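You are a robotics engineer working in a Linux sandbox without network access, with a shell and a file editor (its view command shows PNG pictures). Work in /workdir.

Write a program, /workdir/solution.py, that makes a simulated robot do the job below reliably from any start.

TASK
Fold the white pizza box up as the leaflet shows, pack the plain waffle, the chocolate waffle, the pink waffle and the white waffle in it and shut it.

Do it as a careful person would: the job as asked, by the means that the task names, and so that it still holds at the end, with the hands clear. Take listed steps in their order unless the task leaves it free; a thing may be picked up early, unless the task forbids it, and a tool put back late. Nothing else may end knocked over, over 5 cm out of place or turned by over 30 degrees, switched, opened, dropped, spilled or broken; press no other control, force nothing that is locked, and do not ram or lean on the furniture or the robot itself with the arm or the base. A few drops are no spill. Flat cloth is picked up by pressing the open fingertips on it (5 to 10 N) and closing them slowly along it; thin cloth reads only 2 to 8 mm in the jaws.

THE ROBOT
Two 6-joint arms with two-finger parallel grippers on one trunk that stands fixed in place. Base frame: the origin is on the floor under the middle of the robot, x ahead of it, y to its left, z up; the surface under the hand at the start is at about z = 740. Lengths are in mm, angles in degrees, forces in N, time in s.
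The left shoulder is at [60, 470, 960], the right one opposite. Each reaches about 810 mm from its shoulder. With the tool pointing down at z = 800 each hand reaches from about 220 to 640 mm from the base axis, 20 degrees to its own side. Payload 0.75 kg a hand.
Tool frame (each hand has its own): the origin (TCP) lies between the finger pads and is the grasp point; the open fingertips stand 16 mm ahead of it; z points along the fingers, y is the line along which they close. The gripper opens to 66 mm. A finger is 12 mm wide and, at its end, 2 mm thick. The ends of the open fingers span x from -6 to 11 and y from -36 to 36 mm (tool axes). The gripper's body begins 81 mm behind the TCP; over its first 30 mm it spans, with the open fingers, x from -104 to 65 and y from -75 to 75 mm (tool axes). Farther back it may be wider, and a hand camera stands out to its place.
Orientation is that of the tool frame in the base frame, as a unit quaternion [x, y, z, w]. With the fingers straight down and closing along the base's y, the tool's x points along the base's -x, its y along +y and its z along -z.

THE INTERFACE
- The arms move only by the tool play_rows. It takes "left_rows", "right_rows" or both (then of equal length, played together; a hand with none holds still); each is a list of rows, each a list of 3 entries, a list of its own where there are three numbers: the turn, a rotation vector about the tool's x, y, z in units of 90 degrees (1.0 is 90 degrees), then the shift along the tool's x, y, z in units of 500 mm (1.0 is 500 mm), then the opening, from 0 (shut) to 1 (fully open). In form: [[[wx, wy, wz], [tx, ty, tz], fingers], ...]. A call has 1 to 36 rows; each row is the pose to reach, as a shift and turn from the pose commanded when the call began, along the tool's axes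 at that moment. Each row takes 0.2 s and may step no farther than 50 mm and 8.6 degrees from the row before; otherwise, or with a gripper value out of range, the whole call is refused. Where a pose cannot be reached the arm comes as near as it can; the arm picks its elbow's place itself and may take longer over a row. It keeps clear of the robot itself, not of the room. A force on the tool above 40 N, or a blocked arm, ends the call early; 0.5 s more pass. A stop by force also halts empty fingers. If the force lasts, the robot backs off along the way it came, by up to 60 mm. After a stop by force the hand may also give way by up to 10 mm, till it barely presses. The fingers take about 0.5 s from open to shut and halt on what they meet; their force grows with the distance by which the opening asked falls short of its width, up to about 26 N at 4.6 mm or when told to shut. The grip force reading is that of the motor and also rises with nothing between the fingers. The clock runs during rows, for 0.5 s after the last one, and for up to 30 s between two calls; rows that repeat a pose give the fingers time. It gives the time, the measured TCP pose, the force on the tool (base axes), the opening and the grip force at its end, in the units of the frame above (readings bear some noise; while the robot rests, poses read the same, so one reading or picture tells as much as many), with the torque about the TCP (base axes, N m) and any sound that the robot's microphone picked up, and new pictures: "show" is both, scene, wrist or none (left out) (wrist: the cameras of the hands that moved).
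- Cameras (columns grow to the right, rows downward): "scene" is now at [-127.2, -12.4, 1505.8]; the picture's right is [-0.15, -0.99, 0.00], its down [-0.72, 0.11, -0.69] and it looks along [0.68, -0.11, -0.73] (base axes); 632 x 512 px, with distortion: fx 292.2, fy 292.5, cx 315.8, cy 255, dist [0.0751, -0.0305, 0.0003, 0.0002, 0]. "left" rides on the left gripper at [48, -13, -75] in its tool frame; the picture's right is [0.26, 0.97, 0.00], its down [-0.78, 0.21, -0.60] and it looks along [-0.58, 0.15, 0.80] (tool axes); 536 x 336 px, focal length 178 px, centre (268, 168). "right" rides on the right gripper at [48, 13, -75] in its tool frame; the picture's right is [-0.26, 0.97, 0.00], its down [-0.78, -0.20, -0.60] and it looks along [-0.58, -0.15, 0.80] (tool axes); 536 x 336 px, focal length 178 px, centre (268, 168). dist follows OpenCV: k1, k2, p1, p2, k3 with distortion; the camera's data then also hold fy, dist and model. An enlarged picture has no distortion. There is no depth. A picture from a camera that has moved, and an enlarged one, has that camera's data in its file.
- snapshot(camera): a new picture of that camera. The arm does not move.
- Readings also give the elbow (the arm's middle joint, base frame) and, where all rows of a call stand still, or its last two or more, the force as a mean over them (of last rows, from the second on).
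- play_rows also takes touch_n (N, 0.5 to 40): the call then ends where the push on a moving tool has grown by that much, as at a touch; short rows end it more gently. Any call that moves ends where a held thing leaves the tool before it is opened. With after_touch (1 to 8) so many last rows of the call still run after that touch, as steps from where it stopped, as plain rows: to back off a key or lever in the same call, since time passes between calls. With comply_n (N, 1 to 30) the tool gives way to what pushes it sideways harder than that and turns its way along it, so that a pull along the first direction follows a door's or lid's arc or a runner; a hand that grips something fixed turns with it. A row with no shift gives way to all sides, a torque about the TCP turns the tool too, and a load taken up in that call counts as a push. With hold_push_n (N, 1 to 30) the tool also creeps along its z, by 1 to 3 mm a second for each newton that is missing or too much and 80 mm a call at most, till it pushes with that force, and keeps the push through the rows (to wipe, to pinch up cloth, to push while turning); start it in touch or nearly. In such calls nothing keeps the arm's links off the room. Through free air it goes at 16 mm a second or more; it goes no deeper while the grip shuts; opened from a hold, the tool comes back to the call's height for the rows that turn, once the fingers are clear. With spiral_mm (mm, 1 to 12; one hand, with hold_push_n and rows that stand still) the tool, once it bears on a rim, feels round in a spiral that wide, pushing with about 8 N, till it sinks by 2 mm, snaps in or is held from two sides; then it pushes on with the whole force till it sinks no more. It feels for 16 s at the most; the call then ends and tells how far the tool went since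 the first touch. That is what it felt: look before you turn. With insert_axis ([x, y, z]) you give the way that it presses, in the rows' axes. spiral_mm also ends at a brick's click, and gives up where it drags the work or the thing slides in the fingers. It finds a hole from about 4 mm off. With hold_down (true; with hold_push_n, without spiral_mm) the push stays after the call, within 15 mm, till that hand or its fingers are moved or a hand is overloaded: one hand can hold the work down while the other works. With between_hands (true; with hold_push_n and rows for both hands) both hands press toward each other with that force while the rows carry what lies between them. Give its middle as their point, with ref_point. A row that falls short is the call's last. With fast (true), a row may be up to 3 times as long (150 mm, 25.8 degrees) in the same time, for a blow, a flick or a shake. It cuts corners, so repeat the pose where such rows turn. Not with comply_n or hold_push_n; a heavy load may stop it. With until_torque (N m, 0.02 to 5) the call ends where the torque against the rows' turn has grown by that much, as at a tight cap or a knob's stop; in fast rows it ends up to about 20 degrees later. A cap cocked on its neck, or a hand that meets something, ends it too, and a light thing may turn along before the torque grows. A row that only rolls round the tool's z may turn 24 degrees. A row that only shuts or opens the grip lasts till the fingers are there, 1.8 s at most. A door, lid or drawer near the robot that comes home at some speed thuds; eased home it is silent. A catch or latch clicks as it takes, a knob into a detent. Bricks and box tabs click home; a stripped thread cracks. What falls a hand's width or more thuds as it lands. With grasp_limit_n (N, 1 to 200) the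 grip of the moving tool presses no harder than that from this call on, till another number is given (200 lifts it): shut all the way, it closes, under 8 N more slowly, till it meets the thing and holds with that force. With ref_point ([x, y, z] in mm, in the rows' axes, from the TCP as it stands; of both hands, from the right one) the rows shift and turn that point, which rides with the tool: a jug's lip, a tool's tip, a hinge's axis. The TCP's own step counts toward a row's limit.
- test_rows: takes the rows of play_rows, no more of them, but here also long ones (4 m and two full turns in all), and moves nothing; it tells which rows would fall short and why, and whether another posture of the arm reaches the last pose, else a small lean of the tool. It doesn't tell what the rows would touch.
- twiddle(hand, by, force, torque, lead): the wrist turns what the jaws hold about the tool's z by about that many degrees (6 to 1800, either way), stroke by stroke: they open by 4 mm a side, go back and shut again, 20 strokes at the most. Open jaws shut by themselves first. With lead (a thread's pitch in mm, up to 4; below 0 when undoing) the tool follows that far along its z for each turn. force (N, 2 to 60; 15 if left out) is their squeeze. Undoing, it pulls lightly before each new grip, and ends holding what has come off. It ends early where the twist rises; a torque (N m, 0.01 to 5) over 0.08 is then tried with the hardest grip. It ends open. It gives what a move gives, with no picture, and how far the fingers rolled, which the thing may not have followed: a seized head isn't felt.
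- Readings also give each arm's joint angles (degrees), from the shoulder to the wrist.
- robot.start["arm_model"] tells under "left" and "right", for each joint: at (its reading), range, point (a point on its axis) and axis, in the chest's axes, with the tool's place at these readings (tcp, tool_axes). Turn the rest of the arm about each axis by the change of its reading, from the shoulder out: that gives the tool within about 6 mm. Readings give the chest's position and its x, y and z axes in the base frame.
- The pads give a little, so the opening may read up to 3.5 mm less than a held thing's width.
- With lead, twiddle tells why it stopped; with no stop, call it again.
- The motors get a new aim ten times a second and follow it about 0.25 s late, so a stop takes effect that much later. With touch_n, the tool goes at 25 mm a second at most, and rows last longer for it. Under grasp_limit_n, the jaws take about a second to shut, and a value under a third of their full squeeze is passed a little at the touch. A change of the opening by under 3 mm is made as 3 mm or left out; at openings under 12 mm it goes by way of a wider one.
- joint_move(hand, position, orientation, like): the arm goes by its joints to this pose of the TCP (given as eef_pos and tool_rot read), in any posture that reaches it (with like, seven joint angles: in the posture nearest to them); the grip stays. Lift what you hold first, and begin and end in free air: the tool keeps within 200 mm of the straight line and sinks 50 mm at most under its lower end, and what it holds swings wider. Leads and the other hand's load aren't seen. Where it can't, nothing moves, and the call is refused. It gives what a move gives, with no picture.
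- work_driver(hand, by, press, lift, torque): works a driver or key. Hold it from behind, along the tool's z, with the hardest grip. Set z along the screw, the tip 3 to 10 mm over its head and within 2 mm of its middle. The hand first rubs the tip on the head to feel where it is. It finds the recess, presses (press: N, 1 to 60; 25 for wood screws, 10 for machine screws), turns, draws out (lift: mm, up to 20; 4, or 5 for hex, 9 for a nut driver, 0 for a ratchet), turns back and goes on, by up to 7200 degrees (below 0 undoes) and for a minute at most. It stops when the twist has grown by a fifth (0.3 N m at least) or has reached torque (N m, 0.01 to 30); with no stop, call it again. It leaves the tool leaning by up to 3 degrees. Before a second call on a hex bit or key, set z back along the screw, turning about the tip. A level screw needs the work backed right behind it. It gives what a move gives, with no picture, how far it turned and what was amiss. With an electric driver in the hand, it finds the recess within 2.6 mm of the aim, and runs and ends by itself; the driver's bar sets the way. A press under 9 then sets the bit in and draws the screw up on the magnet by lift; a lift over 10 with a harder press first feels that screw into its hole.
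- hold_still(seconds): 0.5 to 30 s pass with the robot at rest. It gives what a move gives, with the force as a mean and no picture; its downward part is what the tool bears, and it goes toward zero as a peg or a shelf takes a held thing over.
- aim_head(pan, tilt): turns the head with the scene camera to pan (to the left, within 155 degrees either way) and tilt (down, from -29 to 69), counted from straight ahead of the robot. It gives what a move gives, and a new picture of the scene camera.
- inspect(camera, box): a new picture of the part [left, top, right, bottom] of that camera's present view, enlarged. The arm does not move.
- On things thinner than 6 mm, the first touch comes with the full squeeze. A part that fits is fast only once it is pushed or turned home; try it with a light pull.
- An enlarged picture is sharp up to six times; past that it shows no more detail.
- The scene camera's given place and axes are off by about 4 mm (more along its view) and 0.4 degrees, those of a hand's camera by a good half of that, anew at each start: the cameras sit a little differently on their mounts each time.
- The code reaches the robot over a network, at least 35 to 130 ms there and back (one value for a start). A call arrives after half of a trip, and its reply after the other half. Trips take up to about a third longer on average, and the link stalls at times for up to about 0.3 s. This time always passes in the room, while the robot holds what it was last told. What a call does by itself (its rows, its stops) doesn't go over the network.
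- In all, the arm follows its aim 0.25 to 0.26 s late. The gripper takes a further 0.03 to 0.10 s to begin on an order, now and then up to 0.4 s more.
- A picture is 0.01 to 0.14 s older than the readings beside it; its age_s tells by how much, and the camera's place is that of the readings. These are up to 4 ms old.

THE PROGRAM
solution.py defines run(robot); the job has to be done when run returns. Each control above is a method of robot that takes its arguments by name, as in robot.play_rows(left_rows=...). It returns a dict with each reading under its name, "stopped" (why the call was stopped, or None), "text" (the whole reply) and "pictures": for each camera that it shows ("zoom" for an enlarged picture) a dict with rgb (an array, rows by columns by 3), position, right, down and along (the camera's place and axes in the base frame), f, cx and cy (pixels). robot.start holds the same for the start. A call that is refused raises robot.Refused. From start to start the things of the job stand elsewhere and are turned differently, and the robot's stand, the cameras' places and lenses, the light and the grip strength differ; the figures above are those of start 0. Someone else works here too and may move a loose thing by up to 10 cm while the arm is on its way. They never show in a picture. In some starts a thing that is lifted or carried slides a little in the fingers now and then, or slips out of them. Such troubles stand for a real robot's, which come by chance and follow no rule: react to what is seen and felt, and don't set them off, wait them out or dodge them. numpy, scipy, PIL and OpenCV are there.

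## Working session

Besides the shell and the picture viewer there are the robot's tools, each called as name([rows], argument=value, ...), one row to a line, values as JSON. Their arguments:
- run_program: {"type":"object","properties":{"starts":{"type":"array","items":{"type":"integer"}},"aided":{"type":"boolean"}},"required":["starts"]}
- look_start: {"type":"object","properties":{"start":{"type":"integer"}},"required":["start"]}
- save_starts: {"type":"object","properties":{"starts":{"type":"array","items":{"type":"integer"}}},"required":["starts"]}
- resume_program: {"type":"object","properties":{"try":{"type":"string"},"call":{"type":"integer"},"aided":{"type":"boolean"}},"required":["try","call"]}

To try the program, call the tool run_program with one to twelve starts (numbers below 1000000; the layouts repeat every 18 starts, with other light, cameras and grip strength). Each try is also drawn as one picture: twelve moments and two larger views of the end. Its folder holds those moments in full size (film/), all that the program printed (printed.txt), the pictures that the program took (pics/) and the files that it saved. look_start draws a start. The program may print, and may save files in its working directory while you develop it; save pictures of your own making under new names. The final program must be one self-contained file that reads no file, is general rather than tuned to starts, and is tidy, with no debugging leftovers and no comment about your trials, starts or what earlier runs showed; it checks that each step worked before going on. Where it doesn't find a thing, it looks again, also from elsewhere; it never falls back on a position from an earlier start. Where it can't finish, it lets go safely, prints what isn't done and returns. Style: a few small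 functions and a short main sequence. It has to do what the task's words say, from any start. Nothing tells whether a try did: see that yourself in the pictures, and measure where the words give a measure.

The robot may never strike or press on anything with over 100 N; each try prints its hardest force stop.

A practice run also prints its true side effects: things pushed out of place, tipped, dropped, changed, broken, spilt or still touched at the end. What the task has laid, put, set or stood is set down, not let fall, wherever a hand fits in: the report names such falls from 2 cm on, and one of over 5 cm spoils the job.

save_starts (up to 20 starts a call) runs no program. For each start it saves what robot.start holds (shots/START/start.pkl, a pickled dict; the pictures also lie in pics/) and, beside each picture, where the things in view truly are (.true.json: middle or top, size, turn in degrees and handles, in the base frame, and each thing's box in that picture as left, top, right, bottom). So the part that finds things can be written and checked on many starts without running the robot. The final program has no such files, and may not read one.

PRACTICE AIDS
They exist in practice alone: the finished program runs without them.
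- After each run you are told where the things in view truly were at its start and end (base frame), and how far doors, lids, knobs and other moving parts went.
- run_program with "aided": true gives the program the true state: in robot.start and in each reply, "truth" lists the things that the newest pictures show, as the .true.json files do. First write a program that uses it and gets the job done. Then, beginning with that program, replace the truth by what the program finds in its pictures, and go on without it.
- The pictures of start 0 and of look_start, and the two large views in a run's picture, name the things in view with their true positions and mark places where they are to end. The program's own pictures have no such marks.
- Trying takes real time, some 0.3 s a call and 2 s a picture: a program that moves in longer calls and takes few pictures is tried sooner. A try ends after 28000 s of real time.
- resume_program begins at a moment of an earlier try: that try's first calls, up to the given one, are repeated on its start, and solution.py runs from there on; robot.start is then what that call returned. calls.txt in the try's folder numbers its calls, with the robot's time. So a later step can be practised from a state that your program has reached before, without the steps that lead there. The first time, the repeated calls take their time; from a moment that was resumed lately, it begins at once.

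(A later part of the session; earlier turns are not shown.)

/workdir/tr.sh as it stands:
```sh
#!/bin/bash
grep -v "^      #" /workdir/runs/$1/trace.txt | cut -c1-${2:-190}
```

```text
truly, at the start (base frame, mm): white pizza box middle [465.0, 90.0, 741.0], turned -179.0 degrees; plain waffle middle [400.0, -301.0, 760.0], turned -83.0 degrees; white pizza box inside top [465.0, 88.0, 743.0], turned -179.0 degrees; chocolate waffle middle [484.0, -296.0, 760.0], turned -90.0 degrees; pink waffle middle [568.0, -290.0, 760.0], turned -84.0 degrees; white waffle middle [651.0, -284.0, 760.0], turned -88.0 degrees; white pizza box right side middle [333.0, 88.0, 741.0], turned to 0.0 degrees (shut 90.0, open 0.0); white pizza box right back ear middle [334.0, -15.0, 741.0], turned to 0.0 degrees (shut 90.0, open 0.0); white pizza box right front ear middle [332.0, 193.0, 741.0], turned to -0.0 degrees (shut 90.0, open 0.0); white pizza box back wall middle [466.0, -14.0, 741.0], turned to -0.0 degrees (shut 90.0, open 0.0); white pizza box front wall middle [463.0, 194.0, 741.0], turned to -0.0 degrees (shut 90.0, open 0.0); power valve middle [400.0, -403.0, 792.0], turned -90.0 degrees; white pizza box wall top middle [463.0, 223.0, 741.0], turned to -0.0 degrees (shut 90.0, open 0.0); small valve middle [310.0, -395.0, 778.0], turned -90.0 degrees; white pizza box right lid wing middle [346.0, -118.0, 741.0], turned to 0.0 degrees (shut 90.0, open 0.0); white pizza box inner wall middle [463.0, 250.0, 741.0], turned to -0.0 degrees (shut 90.0, open 0.0)
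truly, at the end (base frame, mm): white pizza box middle [380.0, -66.0, 741.0], turned 0.0 degrees; plain waffle middle [427.0, -28.0, 753.0], turned 0.0 degrees; white pizza box inside top [380.0, -64.0, 743.0], turned 0.0 degrees; chocolate waffle middle [336.0, -28.0, 753.0], turned -179.0 degrees; pink waffle middle [422.0, -91.0, 753.0], turned -180.0 degrees; white waffle middle [334.0, -93.0, 753.0], turned -179.0 degrees; small valve middle [310.0, -395.0, 778.0], turned -90.0 degrees; small valve middle [310.0, -445.0, 778.0], turned -90.0 degrees; power valve middle [400.0, -403.0, 792.0], turned -90.0 degrees; small valve middle [310.0, -495.0, 778.0], turned -90.0 degrees; ball castor middle [332.0, 418.0, 753.0], turned -90.0 degrees; small valve middle [400.0, -468.0, 778.0], turned -90.0 degrees; small valve block middle [310.0, -445.0, 748.0], turned -90.0 degrees; wheel unit middle [332.0, 486.0, 769.0], turned -90.0 degrees; power valve middle [465.0, -403.0, 792.0], turned -90.0 degrees; rectifier valve middle [465.0, -468.0, 792.0], turned -90.0 degrees
truly, parts that move: white pizza box right side turns from 90 (shut) to 0 (open) degrees: 0 at the start, 0 to 148.3 on the way, 89.8 at the end; white pizza box right back ear turns from 90 (shut) to 0 (open) degrees: 0 at the start, -34.6 to 157.4 on the way, 89.5 at the end; white pizza box right front ear turns from 90 (shut) to 0 (open) degrees: -0 at the start, -34.6 to 157.3 on the way, 89.6 at the end; white pizza box back wall turns from 90 (shut) to 0 (open) degrees: -0 at the start, -0.6 to 90.5 on the way, 88.2 at the end; white pizza box front wall turns from 90 (shut) to 0 (open) degrees: -0 at the start, -13.8 to 91.3 on the way, 89.5 at the end; white pizza box wall top turns from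 90 (shut) to 0 (open) degrees: -0 at the start, -0 to 97.1 on the way, 82 at the end; white pizza box right lid wing turns from 90 (shut) to 0 (open) degrees: 0 at the start, 0 to 170.1 on the way, 97.6 at the end; white pizza box inner wall turns from 90 (shut) to 0 (open) degrees: -0 at the start, -0 to 109.6 on the way, 97.1 at the end
END t=1461 calls=742 retries=['get left side off x2', 'fold right front ear x2', 'get right wing off x2', 'get left wing off x2', 'get flap off table x2', 'move box x2', 'pack all waffles x4']

start 119: the program ran to its end; ended at 519 s after 271 calls; force stops 2, the hardest at 40 N; side effects: waffle box right front ear is still touched; picture: runs/074_start119/film.png
truly, at the start (base frame, mm): white pizza box middle [401.0, 162.0, 741.0], turned 159.0 degrees; plain waffle middle [327.0, -236.0, 760.0], turned -87.0 degrees; white pizza box inside top [400.0, 161.0, 743.0], turned 159.0 degrees; chocolate waffle middle [411.0, -236.0, 760.0], turned -94.0 degrees; pink waffle middle [495.0, -237.0, 760.0], turned -88.0 degrees; white waffle middle [579.0, -238.0, 760.0], turned -92.0 degrees; power valve middle [465.0, -403.0, 792.0], turned -90.0 degrees; power valve middle [400.0, -403.0, 792.0], turned -90.0 degrees; power valve middle [530.0, -403.0, 792.0], turned -90.0 degrees; waffle board middle [453.0, -237.0, 745.0], turned -90.0 degrees; rectifier valve middle [465.0, -468.0, 792.0], turned -90.0 degrees; power valve middle [530.0, -468.0, 792.0], turned -90.0 degrees; valve block middle [465.0, -435.0, 748.0], turned -90.0 degrees; small valve middle [310.0, -395.0, 778.0], turned -90.0 degrees; small valve middle [400.0, -468.0, 778.0], turned -90.0 degrees; white pizza box back wall middle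 [364.0, 65.0, 741.0], turned to -0.0 degrees (shut 90.0, open 0.0)
truly, at the end (base frame, mm): white pizza box middle [386.0, 355.0, 869.0], turned -150.0 degrees; plain waffle middle [327.0, -236.0, 760.0], turned -87.0 degrees; white pizza box inside top [388.0, 354.0, 869.0], turned -150.0 degrees; chocolate waffle middle [411.0, -236.0, 760.0], turned -94.0 degrees; pink waffle middle [495.0, -237.0, 760.0], turned -88.0 degrees; white waffle middle [579.0, -238.0, 760.0], turned -92.0 degrees; white pizza box right front ear middle [287.0, 408.0, 989.0], turned to -37.8 degrees (shut 90.0, open 0.0); white pizza box right side middle [342.0, 326.0, 973.0], turned to 72.9 degrees (shut 90.0, open 0.0); white pizza box front wall middle [341.0, 449.0, 876.0], turned to 0.8 degrees (shut 90.0, open 0.0); white pizza box wall top middle [329.0, 474.0, 878.0], turned to 0.2 degrees (shut 90.0, open 0.0); white pizza box inner wall middle [318.0, 500.0, 880.0], turned to 1.3 degrees (shut 90.0, open 0.0); white pizza box right back ear middle [382.0, 231.0, 970.0], turned to -13.2 degrees (shut 90.0, open 0.0); white pizza box left front ear middle [414.0, 457.0, 828.0], turned to 87.6 degrees (shut 90.0, open 0.0); small valve middle [310.0, -395.0, 778.0], turned -90.0 degrees; small valve middle [310.0, -445.0, 778.0], turned -90.0 degrees; power valve middle [400.0, -403.0, 792.0], turned -90.0 degrees
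truly, parts that move: white pizza box back wall turns from 90 (shut) to 0 (open) degrees: -0 at the start, -11.6 to 23.6 on the way, -11.6 at the end; white pizza box right front ear turns from 90 (shut) to 0 (open) degrees: -0 at the start, -53.4 to 17.7 on the way, -37.8 at the end; white pizza box lid turns from 90 (shut) to 0 (open) degrees: -0 at the start, -6.4 to 6.3 on the way, -6.4 at the end; white pizza box right lid wing turns from 90 (shut) to 0 (open) degrees: 0 at the start, 0 to 0 on the way, 0 at the end; white pizza box right back ear turns from 90 (shut) to 0 (open) degrees: 0 at the start, -27.9 to 0 on the way, -13.2 at the end; white pizza box lid flap turns from 90 (shut) to 0 (open) degrees: 0 at the start, 0 to 0 on the way, 0 at the end; white pizza box left lid wing turns from 90 (shut) to 0 (open) degrees: 0 at the start, 0 to 1.4 on the way, 1.4 at the end; white pizza box left back ear turns from 90 (shut) to 0 (open) degrees: 0 at the start, -32.5 to 157.8 on the way, 87.4 at the end
Stopped: the box cannot be made out. Not done: folding the tray, folding the lid, packing the waffles, shutting the box.
END t=510 calls=271 retries=['get right side off x2', 'get left side off x2']

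start 120: the program ran to its end; ended at 1358 s after 693 calls; force stops 0; side effects: none; picture: runs/074_start120/film.png
truly, at the start (base frame, mm): white pizza box middle [431.0, 150.0, 741.0], turned 150.0 degrees; plain waffle middle [631.0, -280.0, 760.0], turned 90.0 degrees; white pizza box inside top [430.0, 148.0, 743.0], turned 150.0 degrees; chocolate waffle middle [547.0, -275.0, 760.0], turned 83.0 degrees; pink waffle middle [463.0, -270.0, 760.0], turned 89.0 degrees; white waffle middle [379.0, -265.0, 760.0], turned 85.0 degrees; power valve middle [400.0, -403.0, 792.0], turned -90.0 degrees; small valve middle [310.0, -395.0, 778.0], turned -90.0 degrees; power valve middle [465.0, -403.0, 792.0], turned -90.0 degrees; small valve middle [310.0, -445.0, 778.0], turned -90.0 degrees; waffle board middle [505.0, -273.0, 745.0], turned 87.0 degrees; power valve middle [530.0, -403.0, 792.0], turned -90.0 degrees; small valve middle [400.0, -468.0, 778.0], turned -90.0 degrees; rectifier valve middle [465.0, -468.0, 792.0], turned -90.0 degrees; white pizza box back wall middle [379.0, 59.0, 741.0], turned to -0.0 degrees (shut 90.0, open 0.0); small valve block middle [310.0, -445.0, 748.0], turned -90.0 degrees
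truly, at the end (base frame, mm): white pizza box middle [377.0, -62.0, 741.0], turned -2.0 degrees; plain waffle middle [419.0, -23.0, 753.0], turned -2.0 degrees; white pizza box inside top [377.0, -61.0, 743.0], turned -2.0 degrees; chocolate waffle middle [334.0, -21.0, 753.0], turned -1.0 degrees; pink waffle middle [417.0, -89.0, 753.0], turned -1.0 degrees; white waffle middle [331.0, -87.0, 753.0], turned -1.0 degrees; small valve middle [310.0, -395.0, 778.0], turned -90.0 degrees; small valve middle [310.0, -445.0, 778.0], turned -90.0 degrees; power valve middle [400.0, -403.0, 792.0], turned -90.0 degrees; small valve middle [310.0, -495.0, 778.0], turned -90.0 degrees; ball castor middle [332.0, 418.0, 753.0], turned -90.0 degrees; wheel unit middle [332.0, 486.0, 769.0], turned -90.0 degrees; small valve block middle [310.0, -445.0, 748.0], turned -90.0 degrees; small valve middle [400.0, -468.0, 778.0], turned -90.0 degrees; power valve middle [465.0, -403.0, 792.0], turned -90.0 degrees; rectifier valve middle [465.0, -468.0, 792.0], turned -90.0 degrees
truly, parts that move: white pizza box back wall turns from 90 (shut) to 0 (open) degrees: -0 at the start, -0.5 to 90.5 on the way, 87.6 at the end; white pizza box lid turns from 90 (shut) to 0 (open) degrees: -0 at the start, -1.1 to 93.6 on the way, 93.6 at the end; white pizza box right lid wing turns from 90 (shut) to 0 (open) degrees: 0 at the start, 0 to 172 on the way, 98.9 at the end; white pizza box lid flap turns from 90 (shut) to 0 (open) degrees: 0 at the start, 0 to 127.5 on the way, 86.2 at the end; white pizza box right back ear turns from 90 (shut) to 0 (open) degrees: 0 at the start, -38.5 to 155.6 on the way, 89.5 at the end; white pizza box left lid wing turns from 90 (shut) to 0 (open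) degrees: 0 at the start, 0 to 172 on the way, 98.2 at the end; white pizza box left back ear turns from 90 (shut) to 0 (open) degrees: 0 at the start, -29.4 to 154.8 on the way, 89.4 at the end; white pizza box right side turns from 90 (shut) to 0 (open) degrees: 0 at the start, 0 to 149.1 on the way, 90.1 at the end
END t=1354 calls=693 retries=['get right side off x2', 'get left side off x2', 'get liner off table x2', 'get left wing off x2', 'pack all waffles x4']

start 121: the program ran to its end; ended at 834 s after 433 calls; force stops 2, the hardest at 40 N; side effects: none; picture: runs/074_start121/film.png
truly, at the start (base frame, mm): white pizza box middle [462.0, 124.0, 741.0], turned 141.0 degrees; plain waffle middle [616.0, -270.0, 760.0], turned 96.0 degrees; white pizza box inside top [461.0, 123.0, 743.0], turned 141.0 degrees; chocolate waffle middle [532.0, -275.0, 760.0], turned 89.0 degrees; pink waffle middle [448.0, -279.0, 760.0], turned 95.0 degrees; white waffle middle [364.0, -284.0, 760.0], turned 91.0 degrees; small valve middle [360.0, -395.0, 778.0], turned -90.0 degrees; power valve middle [450.0, -403.0, 792.0], turned -90.0 degrees; small valve middle [360.0, -445.0, 778.0], turned -90.0 degrees; white pizza box back wall middle [396.0, 43.0, 741.0], turned to -0.0 degrees (shut 90.0, open 0.0); power valve middle [515.0, -403.0, 792.0], turned -90.0 degrees; white pizza box right back ear middle [294.0, 127.0, 741.0], turned to 0.0 degrees (shut 90.0, open 0.0); small valve block middle [360.0, -445.0, 748.0], turned -90.0 degrees; waffle board middle [490.0, -277.0, 745.0], turned 93.0 degrees; small valve middle [450.0, -468.0, 778.0], turned -90.0 degrees; small valve middle [360.0, -495.0, 778.0], turned -90.0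 degrees
truly, at the end (base frame, mm): white pizza box middle [512.0, -256.0, 784.0], turned -155.0 degrees; plain waffle middle [616.0, -270.0, 760.0], turned 96.0 degrees; white pizza box inside top [512.0, -256.0, 786.0], turned -155.0 degrees; chocolate waffle middle [532.0, -275.0, 760.0], turned 89.0 degrees; pink waffle middle [448.0, -279.0, 760.0], turned 95.0 degrees; white waffle middle [364.0, -284.0, 760.0], turned 91.0 degrees; small valve middle [360.0, -395.0, 778.0], turned -90.0 degrees; white pizza box right side middle [415.0, -290.0, 823.0], turned to 89.5 degrees (shut 90.0, open 0.0); small valve middle [360.0, -445.0, 778.0], turned -90.0 degrees; white pizza box right back ear middle [474.0, -341.0, 845.0], turned to 90.2 degrees (shut 90.0, open 0.0); small valve middle [360.0, -495.0, 778.0], turned -90.0 degrees; white pizza box right lid wing middle [493.0, -479.0, 869.0], turned to 0.1 degrees (shut 90.0, open 0.0); power valve middle [450.0, -403.0, 792.0], turned -90.0 degrees; ball castor middle [382.0, 418.0, 753.0], turned -90.0 degrees; wheel unit middle [382.0, 486.0, 769.0], turned -90.0 degrees; small valve block middle [360.0, -445.0, 748.0], turned -90.0 degrees
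truly, parts that move: white pizza box back wall turns from 90 (shut) to 0 (open) degrees: -0 at the start, -1.9 to 3.7 on the way, -1.9 at the end; white pizza box right back ear turns from 90 (shut) to 0 (open) degrees: 0 at the start, -36.4 to 160.8 on the way, 90.2 at the end; white pizza box lid turns from 90 (shut) to 0 (open) degrees: -0 at the start, -0 to 0.1 on the way, -0 at the end; white pizza box right lid wing turns from 90 (shut) to 0 (open) degrees: 0 at the start, 0 to 0.1 on the way, 0.1 at the end; white pizza box left lid wing turns from 90 (shut) to 0 (open) degrees: 0 at the start, 0 to 0.1 on the way, 0.1 at the end; white pizza box lid flap turns from 90 (shut) to 0 (open) degrees: 0 at the start, 0 to 0 on the way, 0 at the end; white pizza box left back ear turns from 90 (shut) to 0 (open) degrees: 0 at the start, -28.3 to 156.4 on the way, 87.1 at the end; white pizza box right side turns from 90 (shut) to 0 (open) degrees: 0 at the start, 0 to 148.7 on the way, 89.5 at the end
Stopped: the box cannot be made out. Not done: folding the tray, folding the lid, packing the waffles, shutting the box.
END t=820 calls=433 retries=['get right side off x2', 'get left side off x2', 'fold right front ear x2', 'lock front wall x2']

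start 105: the program ran to its end; ended at 1440 s after 746 calls; force stops 0; side effects: gift waffle broken; picture: runs/074_start105/film.png
truly, at the start (base frame, mm): white pizza box middle [444.0, 21.0, 741.0], turned -24.0 degrees; plain waffle middle [582.0, -276.0, 760.0], turned 94.0 degrees; white pizza box inside top [445.0, 23.0, 743.0], turned -24.0 degrees; chocolate waffle middle [498.0, -277.0, 760.0], turned 87.0 degrees; pink waffle middle [414.0, -278.0, 760.0], turned 93.0 degrees; white waffle middle [330.0, -280.0, 760.0], turned 89.0 degrees; power valve middle [400.0, -403.0, 792.0], turned -90.0 degrees; small valve middle [310.0, -395.0, 778.0], turned -90.0 degrees; power valve middle [465.0, -403.0, 792.0], turned -90.0 degrees; small valve middle [310.0, -445.0, 778.0], turned -90.0 degrees; small valve middle [400.0, -468.0, 778.0], turned -90.0 degrees; rectifier valve middle [465.0, -468.0, 792.0], turned -90.0 degrees; small valve middle [310.0, -495.0, 778.0], turned -90.0 degrees; small valve block middle [310.0, -445.0, 748.0], turned -90.0 degrees; power valve middle [530.0, -403.0, 792.0], turned -90.0 degrees; valve block middle [465.0, -435.0, 748.0], turned -90.0 degrees
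truly, at the end (base frame, mm): white pizza box middle [386.0, -57.0, 741.0], turned -1.0 degrees; plain waffle middle [405.0, -22.0, 765.0], turned 1.0 degrees; white pizza box inside top [386.0, -55.0, 743.0], turned -1.0 degrees; chocolate waffle middle [339.0, -19.0, 753.0], turned -1.0 degrees; pink waffle middle [430.0, -84.0, 753.0], turned -1.0 degrees; white waffle middle [453.0, -22.0, 768.0], turned 179.0 degrees; small valve middle [310.0, -395.0, 778.0], turned -90.0 degrees; small valve middle [310.0, -445.0, 778.0], turned -90.0 degrees; power valve middle [400.0, -403.0, 792.0], turned -90.0 degrees; small valve middle [310.0, -495.0, 778.0], turned -90.0 degrees; ball castor middle [332.0, 418.0, 753.0], turned -90.0 degrees; wheel unit middle [332.0, 486.0, 769.0], turned -90.0 degrees; small valve middle [400.0, -468.0, 778.0], turned -90.0 degrees; small valve block middle [310.0, -445.0, 748.0], turned -90.0 degrees; power valve middle [465.0, -403.0, 792.0], turned -90.0 degrees; white pizza box lid flap middle [390.0, 188.0, 862.0], turned to 74.1 degrees (shut 90.0, open 0.0)
truly, parts that move: white pizza box front wall turns from 90 (shut) to 0 (open) degrees: -0 at the start, -0.1 to 90.9 on the way, 89.5 at the end; white pizza box wall top turns from 90 (shut) to 0 (open) degrees: -0 at the start, -0.3 to 97 on the way, 83.9 at the end; white pizza box left side turns from 90 (shut) to 0 (open) degrees: 0 at the start, 0 to 151.6 on the way, 89.9 at the end; white pizza box left front ear turns from 90 (shut) to 0 (open) degrees: -0 at the start, -47.8 to 157.1 on the way, 89.6 at the end; white pizza box inner wall turns from 90 (shut) to 0 (open) degrees: -0 at the start, -0.2 to 109.8 on the way, 95.2 at the end; white pizza box back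 wall turns from 90 (shut) to 0 (open) degrees: -0 at the start, -0.5 to 90.5 on the way, 30.9 at the end; white pizza box right side turns from 90 (shut) to 0 (open) degrees: 0 at the start, 0 to 148.2 on the way, 89.6 at the end; white pizza box left back ear turns from 90 (shut) to 0 (open) degrees: 0 at the start, -47.7 to 160.5 on the way, 84.9 at the end
Stopped: could not pack all the waffles. Not done: packing the waffles, shutting the box.
END t=1440 calls=746 retries=['get left side off x2', 'get right side off x2', 'get left wing off x2', 'get right wing off x2', 'get flap off table x2', 'pack all waffles x14']

start 114: the program ran to its end; ended at 1384 s after 708 calls; force stops 0; side effects: none; picture: runs/074_start114/film.png
truly, at the start (base frame, mm): white pizza box middle [438.0, 133.0, 741.0], turned 164.0 degrees; plain waffle middle [657.0, -323.0, 760.0], turned 82.0 degrees; white pizza box inside top [438.0, 131.0, 743.0], turned 164.0 degrees; chocolate waffle middle [574.0, -307.0, 760.0], turned 75.0 degrees; pink waffle middle [492.0, -290.0, 760.0], turned 81.0 degrees; white waffle middle [410.0, -274.0, 760.0], turned 77.0 degrees; white pizza box back wall middle [409.0, 32.0, 741.0], turned to -0.0 degrees (shut 90.0, open 0.0); white pizza box right back ear middle [283.0, 69.0, 741.0], turned to 0.0 degrees (shut 90.0, open 0.0); white pizza box right lid wing middle [265.0, -32.0, 741.0], turned to 0.0 degrees (shut 90.0, open 0.0); white pizza box right side middle [312.0, 169.0, 741.0], turned to -0.0 degrees (shut 90.0, open 0.0); white pizza box lid middle [382.0, -63.0, 741.0], turned to -0.0 degrees (shut 90.0, open 0.0); white pizza box left back ear middle [536.0, -3.0, 741.0], turned to 0.0 degrees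 (shut 90.0, open 0.0); small valve middle [360.0, -545.0, 778.0], turned -90.0 degrees; white pizza box lid flap middle [356.0, -154.0, 741.0], turned to 0.0 degrees (shut 90.0, open 0.0); white pizza box left lid wing middle [498.0, -99.0, 741.0], turned to 0.0 degrees (shut 90.0, open 0.0); white pizza box front wall middle [467.0, 233.0, 741.0], turned to -0.0 degrees (shut 90.0, open 0.0)
truly, at the end (base frame, mm): white pizza box middle [374.0, -66.0, 741.0], turned -1.0 degrees; plain waffle middle [418.0, -26.0, 753.0], turned -1.0 degrees; white pizza box inside top [374.0, -64.0, 743.0], turned -1.0 degrees; chocolate waffle middle [331.0, -27.0, 753.0], turned -2.0 degrees; pink waffle middle [419.0, -92.0, 753.0], turned -1.0 degrees; white waffle middle [330.0, -89.0, 753.0], turned -2.0 degrees; small valve middle [360.0, -445.0, 778.0], turned -90.0 degrees; small valve middle [360.0, -495.0, 778.0], turned -90.0 degrees; wheel unit middle [382.0, 436.0, 769.0], turned -90.0 degrees; power valve middle [450.0, -453.0, 792.0], turned -90.0 degrees; ball castor middle [382.0, 368.0, 753.0], turned -90.0 degrees; small valve middle [360.0, -545.0, 778.0], turned -90.0 degrees; wheel unit middle [382.0, 506.0, 769.0], turned -90.0 degrees; small valve block middle [360.0, -495.0, 748.0], turned -90.0 degrees; small valve middle [450.0, -518.0, 778.0], turned -90.0 degrees; power valve middle [515.0, -453.0, 792.0], turned -90.0 degrees
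truly, parts that move: white pizza box back wall turns from 90 (shut) to 0 (open) degrees: -0 at the start, -0.5 to 90.5 on the way, 87.6 at the end; white pizza box right back ear turns from 90 (shut) to 0 (open) degrees: 0 at the start, -39.7 to 155.1 on the way, 89.4 at the end; white pizza box right lid wing turns from 90 (shut) to 0 (open) degrees: 0 at the start, 0 to 172 on the way, 99.2 at the end; white pizza box right side turns from 90 (shut) to 0 (open) degrees: -0 at the start, -0 to 149.5 on the way, 89.9 at the end; white pizza box lid turns from 90 (shut) to 0 (open) degrees: -0 at the start, -1 to 93.7 on the way, 93.7 at the end; white pizza box left back ear turns from 90 (shut) to 0 (open) degrees: 0 at the start, -27.9 to 155.7 on the way, 89.5 at the end; white pizza box lid flap turns from 90 (shut) to 0 (open) degrees: 0 at the start, 0 to 126.1 on the way, 86 at the end; white pizza box left lid wing turns from 90 (shut) to 0 (open) degrees: 0 at the start, 0 to 172 on the way, 99.2 at the end
END t=1382 calls=708 retries=['get right side off x2', 'get left side off x2', 'fold right front ear x2', 'get left wing off x2', 'pack all waffles x4']
```

```bash
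cd /workdir; ./tr.sh 074_start105 200 | sed -n '/pack all the waffles/,$p' | grep -v LOOK | head -70; echo; for s in 158 122 140; do ./tr.sh 074_start$s 200 | sed -n '/pack all the waffles/,/shut the lid/p' | grep -v LOOK | cut -c1-150| head -50; echo; done
```

```text
STAGE 1_0 call 574 t=1186 pack all the waffles
    sight (array([-5.,  4.,  2.]), np.float64(771.0))
    sight (array([2., 1., 1.]), np.float64(827.5))
  WAFFLES [array([424., -28.,   0.]), array([ 500., -286.,   88.]), array([ 414., -286.,   92.]), array([ 330., -288.,   88.])]
STAGE 1_1 call 591 t=1222 pack all the waffles
    sight None
  TROUBLE Trouble the waffle is not where it was seen @ next_one>pack_one>take_waffle
  WAFFLES [array([424., -28.,   0.]), array([ 566., -290.,   88.]), array([ 414., -286.,   92.]), array([ 330., -288.,   88.])]
STAGE 1_2 call 602 t=1239 pack all the waffles
    sight (array([-6.,  3.,  2.]), np.float64(771.0))
    sight (array([-1.,  1.,  0.]), np.float64(827.5))
  WAFFLES [array([424., -26.,   0.]), array([338., -24.,   0.]), array([ 414., -286.,   92.]), array([ 330., -286.,   88.])]
STAGE 1_3 call 619 t=1274 pack all the waffles
    sight (array([-3.,  2.,  1.]), np.float64(771.0))
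    sight (array([-1.,  1.,  1.]), np.float64(827.5))
  WAFFLES [array([424., -28.,   0.]), array([368., -26.,   0.]), array([426., -90.,   0.]), array([ 330., -286.,   88.])]
STAGE 1_4 call 636 t=1306 pack all the waffles
    sight (array([16., -1., -1.]), np.float64(767.0))
   STOP #644 ['pack_one', 'next_one'] stopped in row 9 (right hand): the held thing left the tool; the commanded pose is now the measured one
  TROUBLE Slip stopped in row 9 (right hand): the held thing left the tool; the commanded pose is now the measured one @ next_one>pack_one>move>play>check
  WAFFLES [array([334., -26., 176.]), array([426., -90.,   0.]), array([ 330., -286.,   88.])]
STAGE 1_5 call 659 t=1345 pack all the waffles
    sight (array([-2.,  1.,  1.]), np.float64(769.0))
    sight (array([2., 1., 0.]), np.float64(827.5))
  WAFFLES [array([334., -26., 176.]), array([426., -90.,   0.])]
STAGE 1_6 call 682 t=1383 pack all the waffles
  WAFFLES [array([334., -26., 176.]), array([426., -90.,   0.])]
STAGE 1_7 call 690 t=1390 pack all the waffles
  WAFFLES [array([334., -26.,   0.]), array([426., -90.,   0.])]
STAGE 1_8 call 698 t=1397 pack all the waffles
  WAFFLES [array([334., -26.,   0.]), array([426., -90.,   0.])]
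STAGE 1_9 call 706 t=1404 pack all the waffles
  WAFFLES [array([334., -26.,   0.]), array([426., -90.,   0.])]
STAGE 1_10 call 714 t=1411 pack all the waffles
  WAFFLES [array([334., -26.,   0.]), array([426., -90.,   0.])]
STAGE 1_11 call 722 t=1418 pack all the waffles
  WAFFLES [array([334., -26.,   0.]), array([426., -90.,   0.])]
STAGE 1_12 call 730 t=1426 pack all the waffles
  WAFFLES [array([334., -26., 176.]), array([426., -90.,   0.])]
STAGE 1_13 call 738 t=1433 pack all the waffles
  WAFFLES [array([334., -26., 176.]), array([426., -90.,   0.])]
  TROUBLE Trouble could not pack all the waffles @ pack>achieve>achieve
END t=1440 calls=746 retries=['get left side off x2', 'get right side off x2', 'get left wing off x2', 'get right wing off x2', 'get flap off table x2', 'pack all waffles x14']

STAGE 1_0 call 625 t=1239 pack all the waffles
    sight (array([-5., -5.,  0.]), np.float64(765.0))
    sight (array([0., 2., 1.]), np.float64(827.5))
  WAFFLES [array([ 772., -270.,   96.]), array([424., -26.,   0.]), array([ 602., -278.,   96.]), array([ 518., -282.,   92.])]
STAGE 1_1 call 644 t=1281 pack all the waffles
    sight (array([-5., -1., -2.]), np.float64(769.0))
    sight (array([1., 1., 0.]), np.float64(827.5))
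  WAFFLES [array([ 772., -270.,   96.]), array([424., -26.,   0.]), array([336., -24.,   0.]), array([ 518., -282.,   92.])]
STAGE 1_2 call 663 t=1323 pack all the waffles
    sight (array([-4.,  0., -1.]), np.float64(769.0))
    sight (array([-1.,  1.,  1.]), np.float64(827.5))
  WAFFLES [array([ 772., -270.,   96.]), array([424., -26.,   0.]), array([336., -24.,   0.]), array([424., -86.,   0.])]
STAGE 1_3 call 682 t=1363 pack all the waffles
  WAFFLES [array([ 772., -270.,   96.]), array([424., -26.,   0.]), array([336., -24.,   0.]), array([424., -86.,   0.])]
STAGE 1_4 call 693 t=1391 pack all the waffles
  WAFFLES [array([ 766., -274.,   96.]), array([424., -26.,   0.]), array([336., -24.,   0.]), array([424., -86.,   0.])]
STAGE 1_5 call 704 t=1419 pack all the waffles
  WAFFLES [array([ 740., -280.,   96.]), array([424., -26.,   0.]), array([336., -24.,   0.]), array([424., -86.,   0.])]
STAGE 1_6 call 715 t=1447 pack all the waffles
   TEXT #720 ['draw_nearer', 'next_one'] right hand out of reach, approached as far as the arm can: row 13 (row 13: the arm can't take that pose from 
  TROUBLE Trouble a pose is out of reach @ next_one>draw_nearer>move>play>check
   TEXT #723 ['rise', 'let_go'] right hand out of reach, approached as far as the arm can: row 2 (row 2: the arm can't take that pose from this postur
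  WAFFLES [array([ 716., -288.,   96.]), array([424., -26.,   0.]), array([336., -24.,   0.]), array([424., -86.,   0.])]
STAGE 1_7 call 729 t=1475 pack all the waffles
  TROUBLE Trouble the right arm cannot reach [ 596. -321.  774.] @ next_one>draw_nearer>move>play>orders
  WAFFLES [array([ 712., -288.,   96.]), array([424., -26.,   0.]), array([336., -24.,   0.]), array([424., -86.,   0.])]
STAGE 1_8 call 741 t=1501 pack all the waffles
  TROUBLE Trouble the right arm cannot reach [ 592. -321.  774.] @ next_one>draw_nearer>move>play>orders
  WAFFLES [array([ 710., -288.,   96.]), array([424., -26.,   0.]), array([336., -24.,   0.]), array([424., -86.,   0.])]
STAGE 1_9 call 753 t=1527 pack all the waffles
  TROUBLE Trouble the right arm cannot reach [ 598. -319.  774.] @ next_one>draw_nearer>move>play>orders
  WAFFLES [array([ 708., -292.,   96.]), array([424., -26.,   0.]), array([336., -24.,   0.]), array([424., -86.,   0.])]
STAGE 1_10 call 765 t=1553 pack all the waffles
  TROUBLE Trouble the right arm cannot reach [ 596. -323.  774.] @ next_one>draw_nearer>move>play>orders
  WAFFLES [array([ 704., -294.,   96.]), array([424., -26.,   0.]), array([336., -24.,   0.]), array([424., -86.,   0.])]
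STAGE 1_11 call 777 t=1579 pack all the waffles
  TROUBLE Trouble the right arm cannot reach [ 599. -323.  774.] @ next_one>draw_nearer>move>play>orders
  WAFFLES [array([ 700., -294.,   96.]), array([424., -26.,   0.]), array([336., -24.,   0.]), array([424., -86.,   0.])]
STAGE 1_12 call 789 t=1605 pack all the waffles
  TROUBLE Trouble the right arm cannot reach [ 595. -323.  774.] @ next_one>draw_nearer>move>play>orders
  WAFFLES [array([ 698., -296.,   96.]), array([424., -26.,   0.]), array([336., -24.,   0.]), array([424., -86.,   0.])]
STAGE 1_13 call 801 t=1630 pack all the waffles
    sight (array([-6., -2.,  1.]), np.float64(767.0))
    sight (array([-5.,  4.,  3.]), np.float64(827.5))
  WAFFLES [array([342., -90.,   0.]), array([424., -26.,   0.]), array([336., -16., 176.]), array([424., -86.,   0.])]
STAGE 1_0 call 820 t=1672 shut the lid

STAGE 1_0 call 571 t=1178 pack all the waffles
    sight (array([-4., -1.,  2.]), np.float64(769.0))
    sight (array([0., 0., 0.]), np.float64(827.5))
  WAFFLES [array([ 770., -254.,   96.]), array([428., -22.,   0.]), array([ 600., -264.,   96.]), array([ 516., -268.,   92.])]
STAGE 1_1 call 588 t=1213 pack all the waffles
    sight (array([-4.,  0., -1.]), np.float64(769.0))
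    sight (array([-3.,  1.,  0.]), np.float64(827.5))
  WAFFLES [array([ 770., -254.,   96.]), array([428., -22.,   0.]), array([338., -22.,   0.]), array([ 516., -268.,   92.])]
STAGE 1_2 call 605 t=1248 pack all the waffles
    sight (array([-3., -1., -1.]), np.float64(769.0))
    sight (array([ 0., -1.,  1.]), np.float64(827.5))
  WAFFLES [array([ 770., -254.,   96.]), array([428., -22.,   0.]), array([338., -22.,   0.]), array([422., -84.,   0.])]
STAGE 1_3 call 622 t=1281 pack all the waffles
  WAFFLES [array([ 754., -260.,   96.]), array([428., -22.,   0.]), array([338., -22.,   0.]), array([422., -84.,   0.])]
STAGE 1_4 call 631 t=1302 pack all the waffles
  WAFFLES [array([ 726., -268.,   96.]), array([428., -22.,   0.]), array([338., -22.,   0.]), array([422., -84.,   0.])]
STAGE 1_5 call 640 t=1322 pack all the waffles
   TEXT #645 ['draw_nearer', 'next_one'] right hand out of reach, approached as far as the arm can: row 11 (row 11: the arm can't take that pose from 
  TROUBLE Trouble a pose is out of reach @ next_one>draw_nearer>move>play>check
  WAFFLES [array([ 672., -286.,   96.]), array([428., -22.,   0.]), array([338., -22.,   0.]), array([422., -84.,   0.])]
STAGE 1_6 call 651 t=1343 pack all the waffles
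    sight (array([-4., -1., -1.]), np.float64(771.0))
   STOP #659 ['pack_one', 'next_one'] stopped in row 9 (right hand): the held thing left the tool; the commanded pose is now the measured one
  TROUBLE Slip stopped in row 9 (right hand): the held thing left the tool; the commanded pose is now the measured one @ next_one>pack_one>move>play>c
  WAFFLES [array([ 662., -280.,   68.]), array([428., -22.,   0.]), array([338., -22.,   0.]), array([422., -84.,   0.])]
STAGE 1_7 call 667 t=1372 pack all the waffles
    sight (array([-4.,  0.,  2.]), np.float64(769.0))
    sight (array([-1.,  0.,  0.]), np.float64(827.5))
  WAFFLES [array([336., -86.,   0.]), array([426., -24.,   0.]), array([338., -24.,   0.]), array([422., -86.,   0.])]
STAGE 1_0 call 684 t=1406 shut the lid

STAGE 1_0 call 625 t=1226 pack all the waffles
    sight (array([-4., -5.,  1.]), np.float64(765.0))
    sight (array([-2., -0., -2.]), np.float64(827.5))
  WAFFLES [array([ 774., -262.,   96.]), array([428., -22.,   0.]), array([ 604., -270.,   96.]), array([ 520., -274.,   92.])]
STAGE 1_1 call 643 t=1263 pack all the waffles
    sight (array([-5., -2., -1.]), np.float64(767.0))
    sight (array([-3.,  1.,  0.]), np.float64(827.5))
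  WAFFLES [array([ 774., -262.,   96.]), array([428., -22.,   0.]), array([340., -26.,   0.]), array([ 520., -274.,   92.])]
STAGE 1_2 call 661 t=1298 pack all the waffles
    sight (array([-4., -2., -1.]), np.float64(769.0))
    sight (array([-2.,  1.,  0.]), np.float64(827.5))
  WAFFLES [array([ 774., -262.,   96.]), array([430., -22.,   0.]), array([340., -26.,   0.]), array([426., -86.,   0.])]
STAGE 1_3 call 680 t=1332 pack all the waffles
  WAFFLES [array([ 766., -266.,   96.]), array([430., -22.,   0.]), array([340., -26.,   0.]), array([426., -86.,   0.])]
STAGE 1_4 call 691 t=1359 pack all the waffles
  WAFFLES [array([ 738., -274.,   96.]), array([430., -22.,   0.]), array([340., -26.,   0.]), array([426., -86.,   0.])]
STAGE 1_5 call 701 t=1386 pack all the waffles
   TEXT #706 ['draw_nearer', 'next_one'] right hand out of reach, approached as far as the arm can: row 12 (row 12: the arm can't take that pose from 
  TROUBLE Trouble a pose is out of reach @ next_one>draw_nearer>move>play>check
  WAFFLES [array([ 706., -282.,   96.]), array([430., -22.,   0.]), array([340., -26.,   0.]), array([426., -86.,   0.])]
STAGE 1_6 call 714 t=1408 pack all the waffles
  WAFFLES [array([ 612., -310.,  100.]), array([430., -22.,   0.]), array([340., -26.,   0.]), array([426., -86.,   0.])]
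STAGE 1_7 call 725 t=1436 pack all the waffles
    sight (array([-4., -3., -1.]), np.float64(769.0))
    sight (array([0., 1., 0.]), np.float64(827.5))
  WAFFLES [array([338., -90.,   0.]), array([428., -24.,   0.]), array([340., -28.,   0.]), array([426., -90.,   0.])]
STAGE 1_0 call 744 t=1476 shut the lid
```

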